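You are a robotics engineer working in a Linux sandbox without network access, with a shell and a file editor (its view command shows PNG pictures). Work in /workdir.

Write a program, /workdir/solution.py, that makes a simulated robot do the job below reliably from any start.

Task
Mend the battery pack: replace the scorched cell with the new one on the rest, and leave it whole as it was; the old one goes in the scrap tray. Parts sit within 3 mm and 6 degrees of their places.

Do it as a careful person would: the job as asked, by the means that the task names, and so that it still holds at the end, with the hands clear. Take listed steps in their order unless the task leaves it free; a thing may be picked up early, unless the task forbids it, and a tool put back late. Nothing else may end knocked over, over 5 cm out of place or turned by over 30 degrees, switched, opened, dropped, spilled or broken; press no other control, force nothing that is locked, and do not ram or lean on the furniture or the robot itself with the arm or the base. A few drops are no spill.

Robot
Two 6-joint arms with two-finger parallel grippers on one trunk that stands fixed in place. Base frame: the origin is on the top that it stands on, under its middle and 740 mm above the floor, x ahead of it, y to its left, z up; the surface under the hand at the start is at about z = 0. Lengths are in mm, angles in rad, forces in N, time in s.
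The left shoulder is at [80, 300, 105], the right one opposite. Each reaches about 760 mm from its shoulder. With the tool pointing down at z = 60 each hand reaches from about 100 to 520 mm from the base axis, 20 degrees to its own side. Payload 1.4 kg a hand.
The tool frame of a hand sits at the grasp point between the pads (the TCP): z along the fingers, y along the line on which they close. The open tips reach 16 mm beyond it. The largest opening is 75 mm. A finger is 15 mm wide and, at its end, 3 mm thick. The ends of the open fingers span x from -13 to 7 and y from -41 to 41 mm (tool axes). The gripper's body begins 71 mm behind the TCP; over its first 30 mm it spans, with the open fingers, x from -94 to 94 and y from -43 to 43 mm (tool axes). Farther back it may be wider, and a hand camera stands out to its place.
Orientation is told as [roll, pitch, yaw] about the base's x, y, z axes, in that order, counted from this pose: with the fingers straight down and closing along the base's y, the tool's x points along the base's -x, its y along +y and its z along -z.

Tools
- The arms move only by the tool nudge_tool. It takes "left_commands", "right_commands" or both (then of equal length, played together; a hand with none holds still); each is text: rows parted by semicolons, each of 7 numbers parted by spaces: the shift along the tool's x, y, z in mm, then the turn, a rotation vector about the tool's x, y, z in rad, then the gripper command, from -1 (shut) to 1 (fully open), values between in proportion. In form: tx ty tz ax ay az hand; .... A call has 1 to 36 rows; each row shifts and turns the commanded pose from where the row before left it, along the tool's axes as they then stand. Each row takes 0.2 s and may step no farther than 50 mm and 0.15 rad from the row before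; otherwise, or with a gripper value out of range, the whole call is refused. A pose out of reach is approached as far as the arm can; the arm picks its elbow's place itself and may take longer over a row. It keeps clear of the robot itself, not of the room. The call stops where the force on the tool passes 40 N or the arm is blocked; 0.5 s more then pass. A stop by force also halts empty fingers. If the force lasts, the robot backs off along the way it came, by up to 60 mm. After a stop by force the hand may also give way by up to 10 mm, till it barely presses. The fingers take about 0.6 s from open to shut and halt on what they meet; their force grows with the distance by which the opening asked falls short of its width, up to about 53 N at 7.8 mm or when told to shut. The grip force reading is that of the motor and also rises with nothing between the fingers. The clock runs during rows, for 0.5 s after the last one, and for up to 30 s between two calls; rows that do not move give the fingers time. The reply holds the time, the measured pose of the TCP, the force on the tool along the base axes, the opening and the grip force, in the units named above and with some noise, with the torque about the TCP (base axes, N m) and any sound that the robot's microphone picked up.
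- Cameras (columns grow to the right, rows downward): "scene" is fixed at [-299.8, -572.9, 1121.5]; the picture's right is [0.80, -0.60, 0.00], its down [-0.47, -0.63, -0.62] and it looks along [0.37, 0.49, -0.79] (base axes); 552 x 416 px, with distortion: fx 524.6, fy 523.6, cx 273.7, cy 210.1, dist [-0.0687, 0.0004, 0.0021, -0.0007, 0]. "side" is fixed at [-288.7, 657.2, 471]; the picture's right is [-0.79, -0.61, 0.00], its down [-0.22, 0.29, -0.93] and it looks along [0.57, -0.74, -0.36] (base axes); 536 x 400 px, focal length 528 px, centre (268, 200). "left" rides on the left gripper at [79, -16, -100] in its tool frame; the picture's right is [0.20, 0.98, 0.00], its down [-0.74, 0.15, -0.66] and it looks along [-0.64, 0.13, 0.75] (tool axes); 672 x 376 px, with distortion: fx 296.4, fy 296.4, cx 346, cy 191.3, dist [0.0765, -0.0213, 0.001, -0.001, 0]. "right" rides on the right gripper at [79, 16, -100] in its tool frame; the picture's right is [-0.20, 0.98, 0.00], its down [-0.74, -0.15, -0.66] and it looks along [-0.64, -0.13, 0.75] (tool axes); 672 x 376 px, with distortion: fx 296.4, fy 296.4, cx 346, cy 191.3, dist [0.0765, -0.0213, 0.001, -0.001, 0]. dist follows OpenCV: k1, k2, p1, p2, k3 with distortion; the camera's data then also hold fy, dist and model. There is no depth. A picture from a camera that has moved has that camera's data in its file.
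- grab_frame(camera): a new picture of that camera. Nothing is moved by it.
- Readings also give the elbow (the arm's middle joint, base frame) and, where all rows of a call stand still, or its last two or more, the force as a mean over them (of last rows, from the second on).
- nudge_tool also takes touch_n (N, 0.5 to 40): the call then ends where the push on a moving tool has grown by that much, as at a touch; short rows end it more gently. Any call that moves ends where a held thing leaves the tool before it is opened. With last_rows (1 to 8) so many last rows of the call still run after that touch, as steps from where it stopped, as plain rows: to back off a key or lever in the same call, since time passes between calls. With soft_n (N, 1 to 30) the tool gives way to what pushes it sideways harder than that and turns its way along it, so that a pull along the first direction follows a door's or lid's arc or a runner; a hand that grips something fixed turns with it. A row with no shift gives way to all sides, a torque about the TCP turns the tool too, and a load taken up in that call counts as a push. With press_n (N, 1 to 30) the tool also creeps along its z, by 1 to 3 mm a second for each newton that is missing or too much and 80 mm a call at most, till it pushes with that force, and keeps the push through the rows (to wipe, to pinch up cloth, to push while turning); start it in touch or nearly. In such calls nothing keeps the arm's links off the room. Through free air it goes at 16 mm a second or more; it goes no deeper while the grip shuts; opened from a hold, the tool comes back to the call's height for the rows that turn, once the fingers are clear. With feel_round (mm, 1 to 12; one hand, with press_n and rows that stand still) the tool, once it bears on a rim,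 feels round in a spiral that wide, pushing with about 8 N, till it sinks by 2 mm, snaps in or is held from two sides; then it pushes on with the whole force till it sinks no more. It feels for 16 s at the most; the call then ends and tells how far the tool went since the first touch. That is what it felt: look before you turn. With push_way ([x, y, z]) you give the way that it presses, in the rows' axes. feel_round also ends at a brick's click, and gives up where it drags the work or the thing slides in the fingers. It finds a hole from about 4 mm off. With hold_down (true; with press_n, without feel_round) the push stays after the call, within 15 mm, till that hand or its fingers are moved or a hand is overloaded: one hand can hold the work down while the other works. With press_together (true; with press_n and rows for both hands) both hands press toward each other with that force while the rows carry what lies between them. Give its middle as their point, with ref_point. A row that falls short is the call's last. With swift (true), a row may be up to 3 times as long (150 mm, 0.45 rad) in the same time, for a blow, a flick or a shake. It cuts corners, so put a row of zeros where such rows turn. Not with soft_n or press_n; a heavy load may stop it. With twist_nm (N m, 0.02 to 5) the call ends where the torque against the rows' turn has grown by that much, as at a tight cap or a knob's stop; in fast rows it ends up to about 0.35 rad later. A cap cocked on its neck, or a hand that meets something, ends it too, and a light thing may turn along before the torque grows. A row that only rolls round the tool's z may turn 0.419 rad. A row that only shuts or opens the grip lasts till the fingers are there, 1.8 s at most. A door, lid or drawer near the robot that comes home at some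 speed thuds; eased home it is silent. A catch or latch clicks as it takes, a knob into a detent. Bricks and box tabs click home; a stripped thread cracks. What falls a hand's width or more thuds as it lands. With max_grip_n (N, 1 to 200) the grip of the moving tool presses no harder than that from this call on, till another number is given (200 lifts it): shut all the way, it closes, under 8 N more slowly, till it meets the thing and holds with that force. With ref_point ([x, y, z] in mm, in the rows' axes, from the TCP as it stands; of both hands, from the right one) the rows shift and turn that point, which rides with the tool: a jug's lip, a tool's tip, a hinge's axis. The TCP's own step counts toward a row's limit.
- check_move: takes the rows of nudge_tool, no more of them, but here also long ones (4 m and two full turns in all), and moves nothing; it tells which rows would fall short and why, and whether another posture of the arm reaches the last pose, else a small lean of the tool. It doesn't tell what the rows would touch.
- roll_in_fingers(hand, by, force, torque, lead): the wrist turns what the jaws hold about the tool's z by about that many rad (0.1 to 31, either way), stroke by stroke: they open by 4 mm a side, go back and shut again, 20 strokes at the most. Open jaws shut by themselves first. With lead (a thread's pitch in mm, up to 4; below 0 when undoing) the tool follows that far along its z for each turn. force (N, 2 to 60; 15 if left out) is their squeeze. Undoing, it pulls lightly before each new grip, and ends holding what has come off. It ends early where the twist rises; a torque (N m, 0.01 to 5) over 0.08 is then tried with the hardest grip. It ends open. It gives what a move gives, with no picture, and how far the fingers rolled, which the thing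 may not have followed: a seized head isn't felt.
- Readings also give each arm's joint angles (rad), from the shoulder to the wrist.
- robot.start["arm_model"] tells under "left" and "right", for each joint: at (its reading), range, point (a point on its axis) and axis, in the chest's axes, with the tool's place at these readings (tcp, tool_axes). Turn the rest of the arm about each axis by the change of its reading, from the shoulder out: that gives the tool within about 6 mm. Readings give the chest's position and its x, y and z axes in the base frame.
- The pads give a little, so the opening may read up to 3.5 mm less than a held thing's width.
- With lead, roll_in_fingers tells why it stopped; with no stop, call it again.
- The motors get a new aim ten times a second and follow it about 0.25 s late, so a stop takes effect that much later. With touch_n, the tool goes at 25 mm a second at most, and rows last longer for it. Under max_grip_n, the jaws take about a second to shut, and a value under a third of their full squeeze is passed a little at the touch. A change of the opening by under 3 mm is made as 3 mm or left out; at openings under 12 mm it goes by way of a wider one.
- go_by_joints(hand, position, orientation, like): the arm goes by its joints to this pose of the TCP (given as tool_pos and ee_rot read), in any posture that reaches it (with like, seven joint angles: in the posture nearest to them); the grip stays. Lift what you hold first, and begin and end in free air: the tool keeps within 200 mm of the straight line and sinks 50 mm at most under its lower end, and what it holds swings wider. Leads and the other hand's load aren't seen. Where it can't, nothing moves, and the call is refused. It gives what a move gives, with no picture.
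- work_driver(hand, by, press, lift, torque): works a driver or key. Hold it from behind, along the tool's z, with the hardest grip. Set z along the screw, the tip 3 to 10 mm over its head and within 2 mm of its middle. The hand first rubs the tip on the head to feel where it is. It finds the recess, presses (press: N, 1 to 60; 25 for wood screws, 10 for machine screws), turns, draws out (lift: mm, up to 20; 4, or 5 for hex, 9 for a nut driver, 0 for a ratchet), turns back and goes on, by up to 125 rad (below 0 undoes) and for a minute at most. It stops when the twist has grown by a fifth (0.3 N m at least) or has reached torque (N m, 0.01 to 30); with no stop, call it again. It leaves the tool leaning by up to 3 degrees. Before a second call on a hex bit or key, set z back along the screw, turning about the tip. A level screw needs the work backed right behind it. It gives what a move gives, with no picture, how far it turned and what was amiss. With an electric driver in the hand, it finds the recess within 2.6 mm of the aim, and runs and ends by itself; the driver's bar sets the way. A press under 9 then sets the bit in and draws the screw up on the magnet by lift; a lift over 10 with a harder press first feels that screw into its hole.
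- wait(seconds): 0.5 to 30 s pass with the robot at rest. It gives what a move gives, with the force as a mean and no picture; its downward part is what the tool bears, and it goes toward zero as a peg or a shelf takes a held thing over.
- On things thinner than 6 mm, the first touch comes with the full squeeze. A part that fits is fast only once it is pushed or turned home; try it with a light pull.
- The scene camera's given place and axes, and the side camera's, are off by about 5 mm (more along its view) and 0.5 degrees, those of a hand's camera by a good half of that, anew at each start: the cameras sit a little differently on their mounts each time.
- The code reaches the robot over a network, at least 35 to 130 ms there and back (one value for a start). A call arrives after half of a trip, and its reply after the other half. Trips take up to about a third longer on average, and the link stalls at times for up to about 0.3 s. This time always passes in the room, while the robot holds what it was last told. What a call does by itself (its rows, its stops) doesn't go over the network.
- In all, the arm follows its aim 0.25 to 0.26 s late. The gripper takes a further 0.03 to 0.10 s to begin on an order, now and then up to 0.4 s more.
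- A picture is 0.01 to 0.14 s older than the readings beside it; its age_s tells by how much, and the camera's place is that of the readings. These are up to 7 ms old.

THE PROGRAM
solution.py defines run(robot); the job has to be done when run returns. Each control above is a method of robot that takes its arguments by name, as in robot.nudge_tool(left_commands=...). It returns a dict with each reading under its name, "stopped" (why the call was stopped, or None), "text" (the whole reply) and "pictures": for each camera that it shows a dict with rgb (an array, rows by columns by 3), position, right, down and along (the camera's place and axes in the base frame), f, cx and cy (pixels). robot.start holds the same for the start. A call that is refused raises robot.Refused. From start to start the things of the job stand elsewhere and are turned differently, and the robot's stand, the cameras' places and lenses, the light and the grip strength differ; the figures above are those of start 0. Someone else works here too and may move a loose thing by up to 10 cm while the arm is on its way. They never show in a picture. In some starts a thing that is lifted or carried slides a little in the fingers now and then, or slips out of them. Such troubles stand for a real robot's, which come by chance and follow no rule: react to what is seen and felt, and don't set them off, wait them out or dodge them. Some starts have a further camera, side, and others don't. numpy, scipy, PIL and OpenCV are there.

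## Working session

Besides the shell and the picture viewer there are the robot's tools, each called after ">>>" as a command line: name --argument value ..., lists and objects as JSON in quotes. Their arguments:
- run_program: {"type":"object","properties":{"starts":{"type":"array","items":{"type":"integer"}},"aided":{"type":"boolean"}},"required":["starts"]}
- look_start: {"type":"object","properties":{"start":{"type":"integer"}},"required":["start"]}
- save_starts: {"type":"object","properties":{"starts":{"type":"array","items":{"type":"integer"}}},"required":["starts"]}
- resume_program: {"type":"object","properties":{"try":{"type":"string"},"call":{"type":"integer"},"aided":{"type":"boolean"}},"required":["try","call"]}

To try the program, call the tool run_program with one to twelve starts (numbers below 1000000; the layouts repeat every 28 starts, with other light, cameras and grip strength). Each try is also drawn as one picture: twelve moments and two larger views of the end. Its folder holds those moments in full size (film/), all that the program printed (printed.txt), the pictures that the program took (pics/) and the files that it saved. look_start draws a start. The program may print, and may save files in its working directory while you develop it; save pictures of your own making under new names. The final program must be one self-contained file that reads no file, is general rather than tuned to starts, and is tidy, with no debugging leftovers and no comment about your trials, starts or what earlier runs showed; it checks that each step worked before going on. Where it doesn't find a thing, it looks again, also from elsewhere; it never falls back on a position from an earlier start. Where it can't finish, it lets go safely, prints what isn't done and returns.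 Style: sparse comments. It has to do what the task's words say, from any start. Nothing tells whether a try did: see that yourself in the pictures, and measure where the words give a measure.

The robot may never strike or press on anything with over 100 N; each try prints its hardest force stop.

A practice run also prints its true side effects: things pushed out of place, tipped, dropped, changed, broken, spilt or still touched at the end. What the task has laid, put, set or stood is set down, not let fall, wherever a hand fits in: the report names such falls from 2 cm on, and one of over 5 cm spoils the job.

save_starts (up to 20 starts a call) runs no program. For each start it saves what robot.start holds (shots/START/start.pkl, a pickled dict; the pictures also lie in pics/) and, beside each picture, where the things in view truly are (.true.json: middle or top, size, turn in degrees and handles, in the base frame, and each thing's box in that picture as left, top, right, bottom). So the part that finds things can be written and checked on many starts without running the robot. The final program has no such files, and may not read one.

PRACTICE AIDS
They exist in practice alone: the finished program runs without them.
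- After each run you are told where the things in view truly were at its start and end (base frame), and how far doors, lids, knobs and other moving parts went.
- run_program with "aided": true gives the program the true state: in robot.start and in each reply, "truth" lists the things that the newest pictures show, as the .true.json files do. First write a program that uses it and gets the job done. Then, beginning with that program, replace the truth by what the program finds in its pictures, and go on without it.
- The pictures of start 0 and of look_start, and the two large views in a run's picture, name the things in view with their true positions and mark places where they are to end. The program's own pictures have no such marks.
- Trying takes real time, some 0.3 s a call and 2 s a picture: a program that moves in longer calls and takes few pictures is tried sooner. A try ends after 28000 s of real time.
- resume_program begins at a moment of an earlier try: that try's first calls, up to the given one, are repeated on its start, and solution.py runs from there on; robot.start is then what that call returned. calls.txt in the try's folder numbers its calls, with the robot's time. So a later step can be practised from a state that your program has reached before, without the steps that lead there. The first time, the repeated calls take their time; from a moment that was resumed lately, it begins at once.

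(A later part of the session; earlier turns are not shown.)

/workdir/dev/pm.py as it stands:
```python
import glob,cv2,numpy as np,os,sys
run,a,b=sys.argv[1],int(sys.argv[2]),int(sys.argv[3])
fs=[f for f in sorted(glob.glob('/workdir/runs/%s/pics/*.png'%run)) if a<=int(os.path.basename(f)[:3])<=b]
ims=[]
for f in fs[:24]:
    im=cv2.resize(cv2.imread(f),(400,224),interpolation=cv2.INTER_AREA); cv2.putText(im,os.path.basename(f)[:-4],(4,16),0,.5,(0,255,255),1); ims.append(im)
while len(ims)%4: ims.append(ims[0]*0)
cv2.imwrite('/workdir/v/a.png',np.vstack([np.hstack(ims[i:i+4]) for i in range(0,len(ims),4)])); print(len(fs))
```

View /workdir/v/b.png

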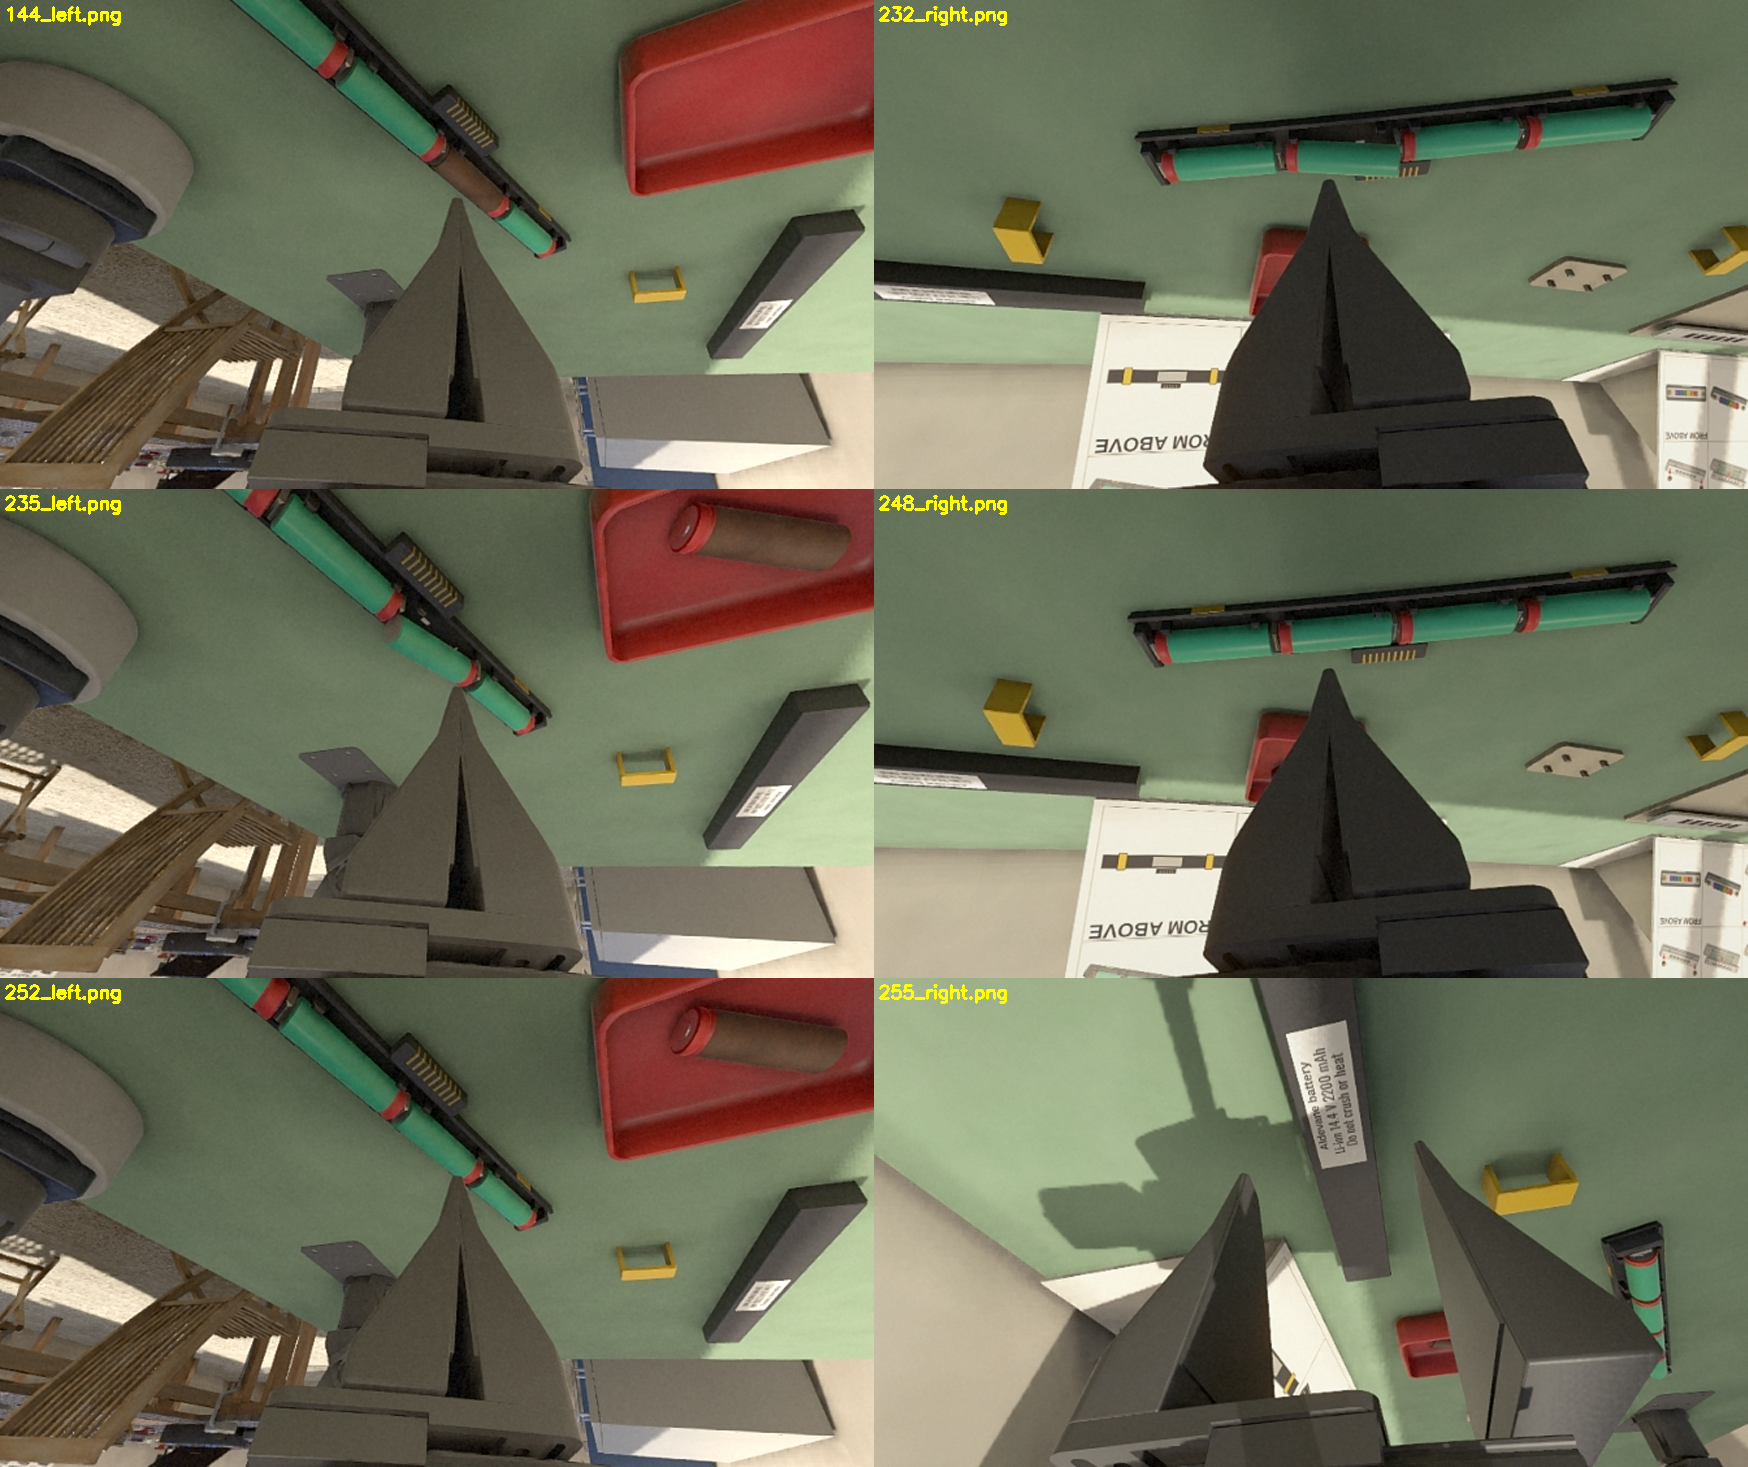

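>>> run_program --starts '[3060,3061,3062,3063,3064,3065,3066,3067]'

```text
start 3060: the program ran to its end; ended at 646 s after 299 calls; force stops 0; side effects: none; picture: runs/079_start3060/film.png
truly, at the start (base frame, mm): battery shell middle [467.0, 37.0, 8.0], turned -89.0 degrees; cell middle [435.0, 239.0, 9.0], turned 60.0 degrees; battery lid middle [460.0, 37.0, 15.0], turned -89.0 degrees; lid clip middle [459.0, 141.0, 15.0], turned -89.0 degrees; lid clip middle [462.0, -67.0, 15.0], turned -89.0 degrees; scrap tray top [357.0, -220.0, 4.0], turned 33.0 degrees; scrap tray middle [357.0, -220.0, 14.0], turned 33.0 degrees; rest middle [370.0, 160.0, 7.0], turned -90.0 degrees; orange keycap middle [331.0, 422.0, 12.0], turned -90.0 degrees; red keycap middle [273.0, 422.0, 12.0], turned -90.0 degrees; thumb nut middle [390.0, 480.0, 12.0], turned 0.0 degrees; switch plate middle [450.0, 480.0, 16.0], turned -90.0 degrees; keycap board middle [365.0, 480.0, 7.0], turned -90.0 degrees; purple keycap middle [331.0, 480.0, 12.0], turned -90.0 degrees; blue keycap middle [273.0, 480.0, 12.0], turned -90.0 degrees; green keycap middle [331.0, 538.0, 12.0], turned -90.0 degrees
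truly, at the end (base frame, mm): 
Could not put on a clip this time: the clip has moved.
Could not put on a clip this time: the clip is not where it was.
Could not put on a clip this time: the clip is not where it was.
Could not put on a clip this time: the clip is not where it was.
Could not put on a clip this time: the clip is not where it was.
Could not put on a clip this time: a pose is out of reach.
Could not put on a clip this time: the clip is not where it was.
Could not put on a clip this time: the clip is not where it was.
Could not put on a clip this time: the clip is not where it was.
Could not put on a clip this time: the clip is not where it was.
Not done: put on a clip, and all that follows.

start 3061: the program ran to its end; ended at 619 s after 318 calls; force stops 0; side effects: none; picture: runs/079_start3061/film.png
truly, at the start (base frame, mm): battery shell middle [358.0, -49.0, 8.0], turned -47.0 degrees; cell middle [166.0, -139.0, 9.0], turned -74.0 degrees; battery lid middle [353.0, -54.0, 15.0], turned -47.0 degrees; lid clip middle [283.0, 23.0, 15.0], turned -47.0 degrees; lid clip middle [424.0, -130.0, 15.0], turned -47.0 degrees; scrap tray top [278.0, -229.0, 4.0], turned -83.0 degrees; scrap tray middle [278.0, -229.0, 14.0], turned -83.0 degrees; leaflet middle [499.0, 37.0, 133.0], turned -46.0 degrees; rest middle [78.0, 92.0, 7.0], turned -45.0 degrees; switch plate middle [-92.0, 375.0, 16.0], turned -45.0 degrees
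truly, at the end (base frame, mm): battery shell middle [358.0, -47.0, 8.0], turned -47.0 degrees; cell middle [377.0, -77.0, 12.0], turned -47.0 degrees; battery lid middle [353.0, -51.0, 15.0], turned -47.0 degrees; lid clip middle [283.0, 25.0, 15.0], turned -47.0 degrees; lid clip middle [424.0, -128.0, 15.0], turned -47.0 degrees; scorched cell middle [280.0, -230.0, 13.0], turned 128.0 degrees; scrap tray top [278.0, -229.0, 4.0], turned -83.0 degrees; scrap tray middle [278.0, -229.0, 14.0], turned -83.0 degrees
Could not put in the new cell this time: the new cell has moved.
The pack is mended.

start 3062: the program ran to its end; ended at 645 s after 318 calls; force stops 0; side effects: none; picture: runs/079_start3062/film.png
truly, at the start (base frame, mm): battery shell middle [308.0, -137.0, 8.0], turned -119.0 degrees; cell middle [324.0, 131.0, 9.0], turned -133.0 degrees; battery lid middle [302.0, -134.0, 15.0], turned -119.0 degrees; lid clip middle [352.0, -43.0, 15.0], turned -119.0 degrees; lid clip middle [252.0, -225.0, 15.0], turned -119.0 degrees; scrap tray top [325.0, -386.0, 4.0], turned -90.0 degrees; scrap tray middle [325.0, -386.0, 14.0], turned -90.0 degrees; orange keycap middle [331.0, 422.0, 12.0], turned -90.0 degrees; thumb nut middle [390.0, 480.0, 12.0], turned 0.0 degrees; switch plate middle [450.0, 480.0, 16.0], turned -90.0 degrees; keycap board middle [365.0, 480.0, 7.0], turned -90.0 degrees; purple keycap middle [331.0, 480.0, 12.0], turned -90.0 degrees; leaflet middle [584.0, -147.0, 133.0], turned -81.0 degrees; rest middle [226.0, 154.0, 7.0], turned -124.0 degrees
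truly, at the end (base frame, mm): battery shell middle [307.0, -135.0, 8.0], turned -119.0 degrees; cell middle [285.0, -163.0, 12.0], turned -119.0 degrees; battery lid middle [302.0, -132.0, 15.0], turned -119.0 degrees; lid clip middle [352.0, -41.0, 15.0], turned -119.0 degrees; lid clip middle [252.0, -223.0, 15.0], turned -119.0 degrees; scorched cell middle [324.0, -389.0, 13.0], turned -89.0 degrees; scrap tray top [325.0, -386.0, 4.0], turned -90.0 degrees
Could not put on the lid this time: the lid did not go on.
The pack is mended.

start 3063: the program ran to its end; ended at 638 s after 309 calls; force stops 0; side effects: none; picture: runs/079_start3063/film.png
truly, at the start (base frame, mm): battery shell middle [415.0, 174.0, 8.0], turned -66.0 degrees; cell middle [189.0, 244.0, 9.0], turned 92.0 degrees; battery lid middle [409.0, 172.0, 15.0], turned -66.0 degrees; lid clip middle [366.0, 266.0, 15.0], turned -66.0 degrees; lid clip middle [452.0, 77.0, 15.0], turned -66.0 degrees; scrap tray top [454.0, -89.0, 4.0], turned -103.0 degrees; rest middle [370.0, 460.0, 7.0], turned -90.0 degrees; leaflet middle [629.0, 238.0, 133.0], turned -90.0 degrees; scrap tray middle [454.0, -89.0, 14.0], turned -103.0 degrees; orange keycap middle [331.0, 722.0, 12.0], turned -90.0 degrees
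truly, at the end (base frame, mm): battery shell middle [414.0, 172.0, 8.0], turned -66.0 degrees; cell middle [421.0, 138.0, 12.0], turned -66.0 degrees; battery lid middle [408.0, 169.0, 15.0], turned -66.0 degrees; lid clip middle [365.0, 265.0, 15.0], turned -66.0 degrees; lid clip middle [450.0, 75.0, 15.0], turned -66.0 degrees; scorched cell middle [461.0, -86.0, 13.0], turned -72.0 degrees; scrap tray top [458.0, -88.0, 4.0], turned -102.0 degrees
Could not put on the lid this time: the lid is not where it was.
The pack is mended.

start 3064: the program ran to its end; ended at 635 s after 320 calls; force stops 0; side effects: none; picture: runs/079_start3064/film.png
truly, at the start (base frame, mm): battery shell middle [417.0, -17.0, 8.0], turned -119.0 degrees; cell middle [518.0, 329.0, 9.0], turned -139.0 degrees; battery lid middle [411.0, -14.0, 15.0], turned -119.0 degrees; lid clip middle [462.0, 77.0, 15.0], turned -119.0 degrees; lid clip middle [361.0, -105.0, 15.0], turned -119.0 degrees; scrap tray top [388.0, -283.0, 4.0], turned -65.0 degrees; scrap tray middle [388.0, -283.0, 14.0], turned -65.0 degrees; rest middle [370.0, 260.0, 7.0], turned -90.0 degrees; switch plate middle [450.0, 580.0, 16.0], turned -90.0 degrees; keycap board middle [365.0, 580.0, 7.0], turned -90.0 degrees; leaflet middle [635.0, -27.0, 133.0], turned -92.0 degrees
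truly, at the end (base frame, mm): battery shell middle [415.0, -16.0, 8.0], turned -119.0 degrees; cell middle [392.0, -43.0, 12.0], turned -119.0 degrees; battery lid middle [409.0, -12.0, 15.0], turned -119.0 degrees; lid clip middle [460.0, 78.0, 15.0], turned -119.0 degrees; lid clip middle [358.0, -103.0, 15.0], turned -119.0 degrees; scorched cell middle [387.0, -281.0, 13.0], turned -96.0 degrees; scrap tray top [388.0, -283.0, 4.0], turned -65.0 degrees; scrap tray middle [388.0, -283.0, 14.0], turned -65.0 degrees; rest middle [370.0, 260.0, 7.0], turned -90.0 degrees
The pack is mended.

start 3065: the program ran to its end; ended at 925 s after 340 calls; force stops 0; side effects: none; picture: runs/079_start3065/film.png
truly, at the start (base frame, mm): battery shell middle [373.0, 203.0, 8.0], turned -170.0 degrees; cell middle [440.0, 405.0, 9.0], turned -48.0 degrees; battery lid middle [372.0, 209.0, 15.0], turned -170.0 degrees; lid clip middle [475.0, 227.0, 15.0], turned -170.0 degrees; lid clip middle [270.0, 192.0, 15.0], turned -170.0 degrees; scrap tray top [152.0, 71.0, 4.0], turned -87.0 degrees; rest middle [516.0, 346.0, 7.0], turned -135.0 degrees; leaflet middle [520.0, 2.0, 133.0], turned -140.0 degrees; scrap tray middle [152.0, 71.0, 14.0], turned -87.0 degrees; orange keycap middle [674.0, 559.0, 12.0], turned -135.0 degrees; red keycap middle [633.0, 600.0, 12.0], turned -135.0 degrees
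truly, at the end (base frame, mm): battery shell middle [149.0, -63.0, 8.0], turned 22.0 degrees; cell middle [56.0, -107.0, 12.0], turned 22.0 degrees; cell middle [120.0, -81.0, 12.0], turned 22.0 degrees; cell middle [440.0, 405.0, 9.0], turned -48.0 degrees; cell middle [248.0, -31.0, 12.0], turned 22.0 degrees; battery lid middle [269.0, 406.0, 9.0], turned 45.0 degrees; lid clip middle [292.0, 110.0, 13.0], turned 0.0 degrees; lid clip middle [250.0, -191.0, 13.0], turned -113.0 degrees; scorched cell middle [184.0, -56.0, 12.0], turned 22.0 degrees; scrap tray top [152.0, 71.0, 4.0], turned -87.0 degrees
Could not take off a clip this time: the clip sits too tight.
Could not take out the scorched cell this time: the fingers missed the cell.
Could not take out the scorched cell this time: the fingers missed the cell.
Could not take out the scorched cell this time: the fingers missed the cell.
Could not take out the scorched cell this time: the fingers missed the cell.
Could not take out the scorched cell this time: the fingers missed the cell.
Could not take out the scorched cell this time: the fingers missed the cell.
Could not take out the scorched cell this time: the fingers missed the cell.
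Could not take out the scorched cell this time: the fingers missed the cell.
Could not take out the scorched cell this time: the fingers missed the cell.
Could not take out the scorched cell this time: the fingers missed the cell.
Not done: take out the scorched cell, and all that follows.

start 3066: the program ran to its end; ended at 811 s after 380 calls; force stops 0; side effects: none; picture: runs/079_start3066/film.png
truly, at the start (base frame, mm): battery shell middle [280.0, -103.0, 8.0], turned -13.0 degrees; cell middle [150.0, 136.0, 9.0], turned 162.0 degrees; battery lid middle [278.0, -110.0, 15.0], turned -13.0 degrees; lid clip middle [177.0, -86.0, 15.0], turned -13.0 degrees; lid clip middle [380.0, -133.0, 15.0], turned -13.0 degrees; scrap tray top [473.0, -271.0, 4.0], turned -24.0 degrees; scrap tray middle [473.0, -271.0, 14.0], turned -24.0 degrees; leaflet middle [457.0, 55.0, 133.0], turned -42.0 degrees; rest middle [78.0, 92.0, 7.0], turned -45.0 degrees
truly, at the end (base frame, mm): battery shell middle [281.0, -103.0, 8.0], turned -13.0 degrees; cell middle [313.0, -118.0, 13.0], turned -13.0 degrees; battery lid middle [279.0, -110.0, 15.0], turned -13.0 degrees; lid clip middle [178.0, -86.0, 15.0], turned -13.0 degrees; lid clip middle [381.0, -133.0, 15.0], turned -13.0 degrees; scorched cell middle [474.0, -270.0, 13.0], turned -114.0 degrees; scrap tray top [473.0, -271.0, 4.0], turned -24.0 degrees
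Could not put in the new cell this time: the new cell is out of reach.
Could not put in the new cell this time: the new cell is not home.
Could not press the new cell home this time: the new cell is not home.
The pack is mended.

start 3067: the program ran to its end; ended at 615 s after 295 calls; force stops 0; side effects: none; picture: runs/079_start3067/film.png
truly, at the start (base frame, mm): battery shell middle [276.0, -232.0, 8.0], turned -114.0 degrees; cell middle [279.0, -13.0, 9.0], turned 153.0 degrees; battery lid middle [270.0, -229.0, 15.0], turned -114.0 degrees; lid clip middle [312.0, -134.0, 15.0], turned -114.0 degrees; lid clip middle [228.0, -324.0, 15.0], turned -114.0 degrees; scrap tray top [354.0, -490.0, 4.0], turned -106.0 degrees; orange keycap middle [331.0, 322.0, 12.0], turned -90.0 degrees; thumb nut middle [390.0, 380.0, 12.0], turned 0.0 degrees; switch plate middle [450.0, 380.0, 16.0], turned -90.0 degrees; keycap board middle [365.0, 380.0, 7.0], turned -90.0 degrees; purple keycap middle [331.0, 380.0, 12.0], turned -90.0 degrees; leaflet middle [548.0, -220.0, 133.0], turned -89.0 degrees; red keycap middle [273.0, 322.0, 12.0], turned -90.0 degrees; blue keycap middle [273.0, 380.0, 12.0], turned -90.0 degrees; green keycap middle [331.0, 438.0, 12.0], turned -90.0 degrees; scrap tray middle [354.0, -490.0, 14.0], turned -106.0 degrees
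truly, at the end (base frame, mm): battery shell middle [277.0, -232.0, 8.0], turned -114.0 degrees; cell middle [256.0, -262.0, 12.0], turned -114.0 degrees; battery lid middle [271.0, -229.0, 15.0], turned -114.0 degrees; lid clip middle [312.0, -135.0, 15.0], turned -114.0 degrees; lid clip middle [229.0, -325.0, 15.0], turned -114.0 degrees; scorched cell middle [355.0, -492.0, 13.0], turned -136.0 degrees; scrap tray top [354.0, -490.0, 4.0], turned -106.0 degrees; red keycap middle [273.0, 322.0, 12.0], turned -90.0 degrees; blue keycap middle [273.0, 380.0, 12.0], turned -90.0 degrees; orange keycap middle [331.0, 322.0, 12.0], turned -90.0 degrees
The pack is mended.
```

>>> run_program --starts '[3068,3069,3070,3071,3072,3073,3074,3075]'

```text
start 3068: the program ran to its end; ended at 602 s after 305 calls; force stops 0; side effects: none; picture: runs/080_start3068/film.png
truly, at the start (base frame, mm): battery shell middle [430.0, -180.0, 8.0], turned -113.0 degrees; cell middle [296.0, -38.0, 9.0], turned 8.0 degrees; battery lid middle [424.0, -178.0, 15.0], turned -113.0 degrees; lid clip middle [466.0, -82.0, 15.0], turned -113.0 degrees; lid clip middle [383.0, -273.0, 15.0], turned -113.0 degrees; scrap tray top [211.0, -339.0, 4.0], turned 111.0 degrees; orange keycap middle [331.0, 322.0, 12.0], turned -90.0 degrees; thumb nut middle [390.0, 380.0, 12.0], turned 0.0 degrees; switch plate middle [450.0, 380.0, 16.0], turned -90.0 degrees; keycap board middle [365.0, 380.0, 7.0], turned -90.0 degrees; purple keycap middle [331.0, 380.0, 12.0], turned -90.0 degrees; red keycap middle [273.0, 322.0, 12.0], turned -90.0 degrees; blue keycap middle [273.0, 380.0, 12.0], turned -90.0 degrees; green keycap middle [331.0, 438.0, 12.0], turned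 -90.0 degrees; scrap tray middle [211.0, -339.0, 14.0], turned 111.0 degrees; leaflet middle [636.0, -181.0, 133.0], turned -92.0 degrees
truly, at the end (base frame, mm): battery shell middle [427.0, -179.0, 8.0], turned -113.0 degrees; cell middle [408.0, -207.0, 12.0], turned -113.0 degrees; battery lid middle [422.0, -176.0, 15.0], turned -113.0 degrees; lid clip middle [462.0, -80.0, 15.0], turned -113.0 degrees; lid clip middle [381.0, -272.0, 15.0], turned -113.0 degrees; scorched cell middle [206.0, -340.0, 13.0], turned 81.0 degrees; scrap tray top [211.0, -339.0, 4.0], turned 111.0 degrees; red keycap middle [273.0, 322.0, 12.0], turned -90.0 degrees; blue keycap middle [273.0, 380.0, 12.0], turned -90.0 degrees; orange keycap middle [331.0, 322.0, 12.0], turned -90.0 degrees; scrap tray middle [211.0, -339.0, 14.0], turned 111.0 degrees; purple keycap middle [331.0, 380.0, 12.0], turned -90.0 degrees
The pack is mended.

start 3069: the program ran to its end; ended at 644 s after 320 calls; force stops 0; side effects: none; picture: runs/080_start3069/film.png
truly, at the start (base frame, mm): battery shell middle [282.0, -156.0, 8.0], turned -94.0 degrees; cell middle [305.0, 143.0, 9.0], turned -160.0 degrees; battery lid middle [276.0, -155.0, 15.0], turned -94.0 degrees; lid clip middle [283.0, -52.0, 15.0], turned -94.0 degrees; lid clip middle [268.0, -259.0, 15.0], turned -94.0 degrees; scrap tray top [286.0, -439.0, 4.0], turned -115.0 degrees; orange keycap middle [331.0, 322.0, 12.0], turned -90.0 degrees; thumb nut middle [390.0, 380.0, 12.0], turned 0.0 degrees; switch plate middle [450.0, 380.0, 16.0], turned -90.0 degrees; keycap board middle [365.0, 380.0, 7.0], turned -90.0 degrees; purple keycap middle [331.0, 380.0, 12.0], turned -90.0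 degrees; red keycap middle [273.0, 322.0, 12.0], turned -90.0 degrees; leaflet middle [588.0, -308.0, 133.0], turned -104.0 degrees; blue keycap middle [273.0, 380.0, 12.0], turned -90.0 degrees; green keycap middle [331.0, 438.0, 12.0], turned -90.0 degrees; scrap tray middle [286.0, -439.0, 14.0], turned -115.0 degrees
truly, at the end (base frame, mm): battery shell middle [280.0, -156.0, 8.0], turned -94.0 degrees; cell middle [272.0, -190.0, 12.0], turned -94.0 degrees; battery lid middle [274.0, -155.0, 15.0], turned -94.0 degrees; lid clip middle [281.0, -51.0, 15.0], turned -94.0 degrees; lid clip middle [267.0, -259.0, 15.0], turned -94.0 degrees; scorched cell middle [284.0, -437.0, 13.0], turned 35.0 degrees; scrap tray top [286.0, -439.0, 4.0], turned -115.0 degrees; red keycap middle [273.0, 322.0, 12.0], turned -90.0 degrees; blue keycap middle [273.0, 380.0, 12.0], turned -90.0 degrees; orange keycap middle [331.0, 322.0, 12.0], turned -90.0 degrees
The pack is mended.

start 3070: the program ran to its end; ended at 596 s after 303 calls; force stops 0; side effects: none; picture: runs/080_start3070/film.png
truly, at the start (base frame, mm): battery shell middle [332.0, -132.0, 8.0], turned -143.0 degrees; cell middle [426.0, 155.0, 9.0], turned -25.0 degrees; battery lid middle [328.0, -127.0, 15.0], turned -143.0 degrees; lid clip middle [411.0, -64.0, 15.0], turned -143.0 degrees; lid clip middle [245.0, -189.0, 15.0], turned -143.0 degrees; scrap tray top [353.0, -374.0, 4.0], turned 31.0 degrees; orange keycap middle [331.0, 322.0, 12.0], turned -90.0 degrees; thumb nut middle [390.0, 380.0, 12.0], turned 0.0 degrees; switch plate middle [450.0, 380.0, 16.0], turned -90.0 degrees; keycap board middle [365.0, 380.0, 7.0], turned -90.0 degrees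; scrap tray middle [353.0, -374.0, 14.0], turned 31.0 degrees; purple keycap middle [331.0, 380.0, 12.0], turned -90.0 degrees; red keycap middle [273.0, 322.0, 12.0], turned -90.0 degrees; blue keycap middle [273.0, 380.0, 12.0], turned -90.0 degrees; green keycap middle [331.0, 438.0, 12.0], turned -90.0 degrees; yellow keycap middle [273.0, 438.0, 12.0], turned -90.0 degrees
truly, at the end (base frame, mm): battery shell middle [331.0, -130.0, 8.0], turned -143.0 degrees; cell middle [299.0, -145.0, 12.0], turned -143.0 degrees; battery lid middle [327.0, -124.0, 15.0], turned -143.0 degrees; lid clip middle [410.0, -62.0, 15.0], turned -143.0 degrees; lid clip middle [244.0, -187.0, 15.0], turned -143.0 degrees; scrap tray top [353.0, -374.0, 4.0], turned 31.0 degrees; red keycap middle [273.0, 322.0, 12.0], turned -90.0 degrees; blue keycap middle [273.0, 380.0, 12.0], turned -90.0 degrees; orange keycap middle [331.0, 322.0, 12.0], turned -90.0 degrees
Could not put in the new cell this time: the new cell is not home.
The pack is mended.

start 3071: the program ran to its end; ended at 676 s after 327 calls; force stops 0; side effects: none; picture: runs/080_start3071/film.png
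truly, at the start (base frame, mm): battery shell middle [307.0, 163.0, 8.0], turned -79.0 degrees; cell middle [358.0, 389.0, 9.0], turned 51.0 degrees; battery lid middle [300.0, 162.0, 15.0], turned -79.0 degrees; lid clip middle [282.0, 264.0, 15.0], turned -79.0 degrees; lid clip middle [319.0, 59.0, 15.0], turned -79.0 degrees; scrap tray top [172.0, 12.0, 4.0], turned -155.0 degrees; rest middle [516.0, 346.0, 7.0], turned -135.0 degrees; scrap tray middle [172.0, 12.0, 14.0], turned -155.0 degrees; leaflet middle [545.0, 10.0, 133.0], turned -134.0 degrees; orange keycap middle [674.0, 559.0, 12.0], turned -135.0 degrees; red keycap middle [633.0, 600.0, 12.0], turned -135.0 degrees
truly, at the end (base frame, mm): battery shell middle [306.0, 160.0, 8.0], turned -80.0 degrees; cell middle [305.0, 125.0, 12.0], turned -80.0 degrees; battery lid middle [300.0, 158.0, 15.0], turned -80.0 degrees; lid clip middle [281.0, 261.0, 15.0], turned -80.0 degrees; lid clip middle [318.0, 56.0, 15.0], turned -79.0 degrees; scorched cell middle [172.0, 12.0, 13.0], turned -125.0 degrees; scrap tray top [172.0, 12.0, 4.0], turned -155.0 degrees
Could not put in the new cell this time: the new cell has to be reached another way.
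Could not put the pack back this time: the left hand lost its load.
Could not put the pack back this time: the right hand lost its load.
The pack is mended.

start 3072: the program ran to its end; ended at 614 s after 304 calls; force stops 0; side effects: none; picture: runs/080_start3072/film.png
truly, at the start (base frame, mm): battery shell middle [482.0, 85.0, 8.0], turned -91.0 degrees; cell middle [253.0, 189.0, 12.0], turned 0.0 degrees; battery lid middle [475.0, 85.0, 15.0], turned -91.0 degrees; lid clip middle [478.0, 189.0, 15.0], turned -91.0 degrees; lid clip middle [473.0, -19.0, 15.0], turned -91.0 degrees; scrap tray top [236.0, -136.0, 4.0], turned -137.0 degrees; orange keycap middle [331.0, 422.0, 12.0], turned -90.0 degrees; rest middle [290.0, 152.0, 7.0], turned -109.0 degrees; thumb nut middle [390.0, 480.0, 12.0], turned 0.0 degrees; switch plate middle [450.0, 480.0, 16.0], turned -90.0 degrees; keycap board middle [365.0, 480.0, 7.0], turned -90.0 degrees; purple keycap middle [331.0, 480.0, 12.0], turned -90.0 degrees; scrap tray middle [236.0, -136.0, 14.0], turned -137.0 degrees; yellow keycap middle [273.0, 538.0, 12.0], turned -90.0 degrees; leaflet middle [634.0, -94.0, 133.0], turned -87.0 degrees; keypad case middle [350.0, 720.0, 15.0], turned -90.0 degrees
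truly, at the end (base frame, mm): battery shell middle [481.0, 81.0, 8.0], turned -92.0 degrees; cell middle [474.0, 46.0, 12.0], turned -93.0 degrees; battery lid middle [474.0, 81.0, 15.0], turned -92.0 degrees; lid clip middle [478.0, 185.0, 15.0], turned -92.0 degrees; lid clip middle [471.0, -23.0, 15.0], turned -92.0 degrees; scorched cell middle [236.0, -136.0, 13.0], turned 73.0 degrees; scrap tray top [236.0, -136.0, 4.0], turned -137.0 degrees; red keycap middle [273.0, 422.0, 12.0], turned -90.0 degrees; orange keycap middle [331.0, 422.0, 12.0], turned -90.0 degrees; rest middle [290.0, 152.0, 7.0], turned -109.0 degrees
The pack is mended.

start 3073: the program ran to its end; ended at 702 s after 360 calls; force stops 0; side effects: none; picture: runs/080_start3073/film.png
truly, at the start (base frame, mm): battery shell middle [376.0, 57.0, 8.0], turned 174.0 degrees; cell middle [653.0, -138.0, 9.0], turned -141.0 degrees; battery lid middle [377.0, 64.0, 15.0], turned 174.0 degrees; lid clip middle [480.0, 52.0, 15.0], turned 174.0 degrees; lid clip middle [274.0, 75.0, 15.0], turned 174.0 degrees; scrap tray top [350.0, -98.0, 4.0], turned 155.0 degrees; leaflet middle [558.0, -295.0, 133.0], turned 179.0 degrees; scrap tray middle [350.0, -98.0, 14.0], turned 155.0 degrees
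truly, at the end (base frame, mm): battery shell middle [378.0, 57.0, 8.0], turned 173.0 degrees; cell middle [344.0, 67.0, 12.0], turned 173.0 degrees; battery lid middle [379.0, 64.0, 15.0], turned 173.0 degrees; lid clip middle [482.0, 51.0, 15.0], turned 174.0 degrees; lid clip middle [275.0, 76.0, 15.0], turned 173.0 degrees; scorched cell middle [352.0, -98.0, 13.0], turned 125.0 degrees; scrap tray top [350.0, -98.0, 4.0], turned 155.0 degrees
Could not put in the new cell this time: the new cell is not home.
Could not put the pack back this time: the left hand lost its load.
The pack is mended.

start 3074: the program ran to its end; ended at 560 s after 277 calls; force stops 0; side effects: none; picture: runs/080_start3074/film.png
truly, at the start (base frame, mm): battery shell middle [240.0, -314.0, 8.0], turned -111.0 degrees; cell middle [436.0, -311.0, 9.0], turned -63.0 degrees; battery lid middle [234.0, -312.0, 15.0], turned -111.0 degrees; lid clip middle [271.0, -215.0, 15.0], turned -111.0 degrees; lid clip middle [197.0, -409.0, 15.0], turned -111.0 degrees; scrap tray top [405.0, -453.0, 4.0], turned -178.0 degrees; thumb nut middle [390.0, 280.0, 12.0], turned 0.0 degrees; switch plate middle [450.0, 280.0, 16.0], turned -90.0 degrees; keycap board middle [365.0, 280.0, 7.0], turned -90.0 degrees; purple keycap middle [331.0, 280.0, 12.0], turned -90.0 degrees; green keycap middle [331.0, 338.0, 12.0], turned -90.0 degrees; orange keycap middle [331.0, 222.0, 12.0], turned -90.0 degrees; blue keycap middle [273.0, 280.0, 12.0], turned -90.0 degrees; yellow keycap middle [273.0, 338.0, 12.0], turned -90.0 degrees; red keycap middle [273.0, 222.0, 12.0], turned -90.0 degrees; scrap tray middle [405.0, -453.0, 14.0], turned -178.0 degrees
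truly, at the end (base frame, mm): battery shell middle [237.0, -314.0, 8.0], turned -111.0 degrees; cell middle [219.0, -344.0, 12.0], turned -111.0 degrees; battery lid middle [231.0, -312.0, 15.0], turned -111.0 degrees; lid clip middle [269.0, -215.0, 15.0], turned -112.0 degrees; lid clip middle [194.0, -409.0, 15.0], turned -111.0 degrees; scorched cell middle [408.0, -458.0, 13.0], turned -178.0 degrees; scrap tray top [405.0, -453.0, 4.0], turned -178.0 degrees; blue keycap middle [273.0, 280.0, 12.0], turned -90.0 degrees; yellow keycap middle [273.0, 338.0, 12.0], turned -90.0 degrees; red keycap middle [273.0, 222.0, 12.0], turned -90.0 degrees; purple keycap middle [331.0, 280.0, 12.0], turned -90.0 degrees
The pack is mended.

start 3075: the program ran to its end; ended at 644 s after 332 calls; force stops 0; side effects: none; picture: runs/080_start3075/film.png
truly, at the start (base frame, mm): battery shell middle [301.0, -60.0, 8.0], turned -157.0 degrees; cell middle [409.0, 142.0, 15.0], turned 110.0 degrees; battery lid middle [298.0, -54.0, 15.0], turned -157.0 degrees; lid clip middle [394.0, -14.0, 15.0], turned -157.0 degrees; lid clip middle [202.0, -94.0, 15.0], turned -157.0 degrees; scrap tray top [250.0, -239.0, 4.0], turned 1.0 degrees; switch plate middle [400.0, 430.0, 16.0], turned -90.0 degrees; orange keycap middle [281.0, 372.0, 12.0], turned -90.0 degrees; thumb nut middle [340.0, 430.0, 12.0], turned 0.0 degrees; keycap board middle [315.0, 430.0, 7.0], turned -90.0 degrees; scrap tray middle [250.0, -239.0, 14.0], turned 1.0 degrees; purple keycap middle [281.0, 430.0, 12.0], turned -90.0 degrees; rest middle [397.0, 107.0, 7.0], turned -69.0 degrees; leaflet middle [592.0, -186.0, 133.0], turned -91.0 degrees; red keycap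 middle [223.0, 372.0, 12.0], turned -90.0 degrees; blue keycap middle [223.0, 430.0, 12.0], turned -90.0 degrees
truly, at the end (base frame, mm): battery shell middle [297.0, -62.0, 8.0], turned -158.0 degrees; cell middle [263.0, -68.0, 12.0], turned -157.0 degrees; battery lid middle [295.0, -55.0, 15.0], turned -158.0 degrees; lid clip middle [391.0, -16.0, 15.0], turned -158.0 degrees; lid clip middle [199.0, -95.0, 15.0], turned -157.0 degrees; scorched cell middle [246.0, -239.0, 13.0], turned 151.0 degrees; scrap tray top [250.0, -239.0, 4.0], turned 1.0 degrees; red keycap middle [223.0, 372.0, 12.0], turned -90.0 degrees; orange keycap middle [281.0, 372.0, 12.0], turned -90.0 degrees; blue keycap middle [223.0, 430.0, 12.0], turned -90.0 degrees; purple keycap middle [281.0, 430.0, 12.0], turned -90.0 degrees; thumb nut middle [340.0, 430.0, 12.0], turned 0.0 degrees; scrap tray middle [250.0, -239.0, 14.0], turned 1.0 degrees; keycap board middle [315.0, 430.0, 7.0], turned -90.0 degrees
Could not put in the new cell this time: the fingers missed the new cell.
The pack is mended.
```

```bash
cd /workdir && ls runs/079_start3060/pics/*.png | sed 's/.*\///; s/.png//' | tr '\n' ' '; python3 dev/pm.py 079_start3060 245 340
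```

```text
000_left 000_right 000_scene 000_side 008_left 010_left 013_left 015_left 020_right 022_right 025_right 027_right 032_left 034_left 047_left 053_left 059_right 061_right 067_left 069_left 081_right 085_left 091_left 093_left 096_left 102_right 105_right 117_left 120_right 126_right 130_left 132_left 138_left 144_left 146_left 149_left 151_left 156_right 158_right 171_left 175_right 180_right 184_left 186_left 193_left 196_left 198_left 216_left 220_right 225_left 227_left 234_left 248_left 253_left 256_left 265_left 267_left 272_left 286_left 289_right 292_right 295_right 297_right 299_right 301_right 303_right 305_right 309_right 311_right 314_right 316_right 318_right 320_right 322_right 326_right 328_right 330_right 332_right 335_right 27
```

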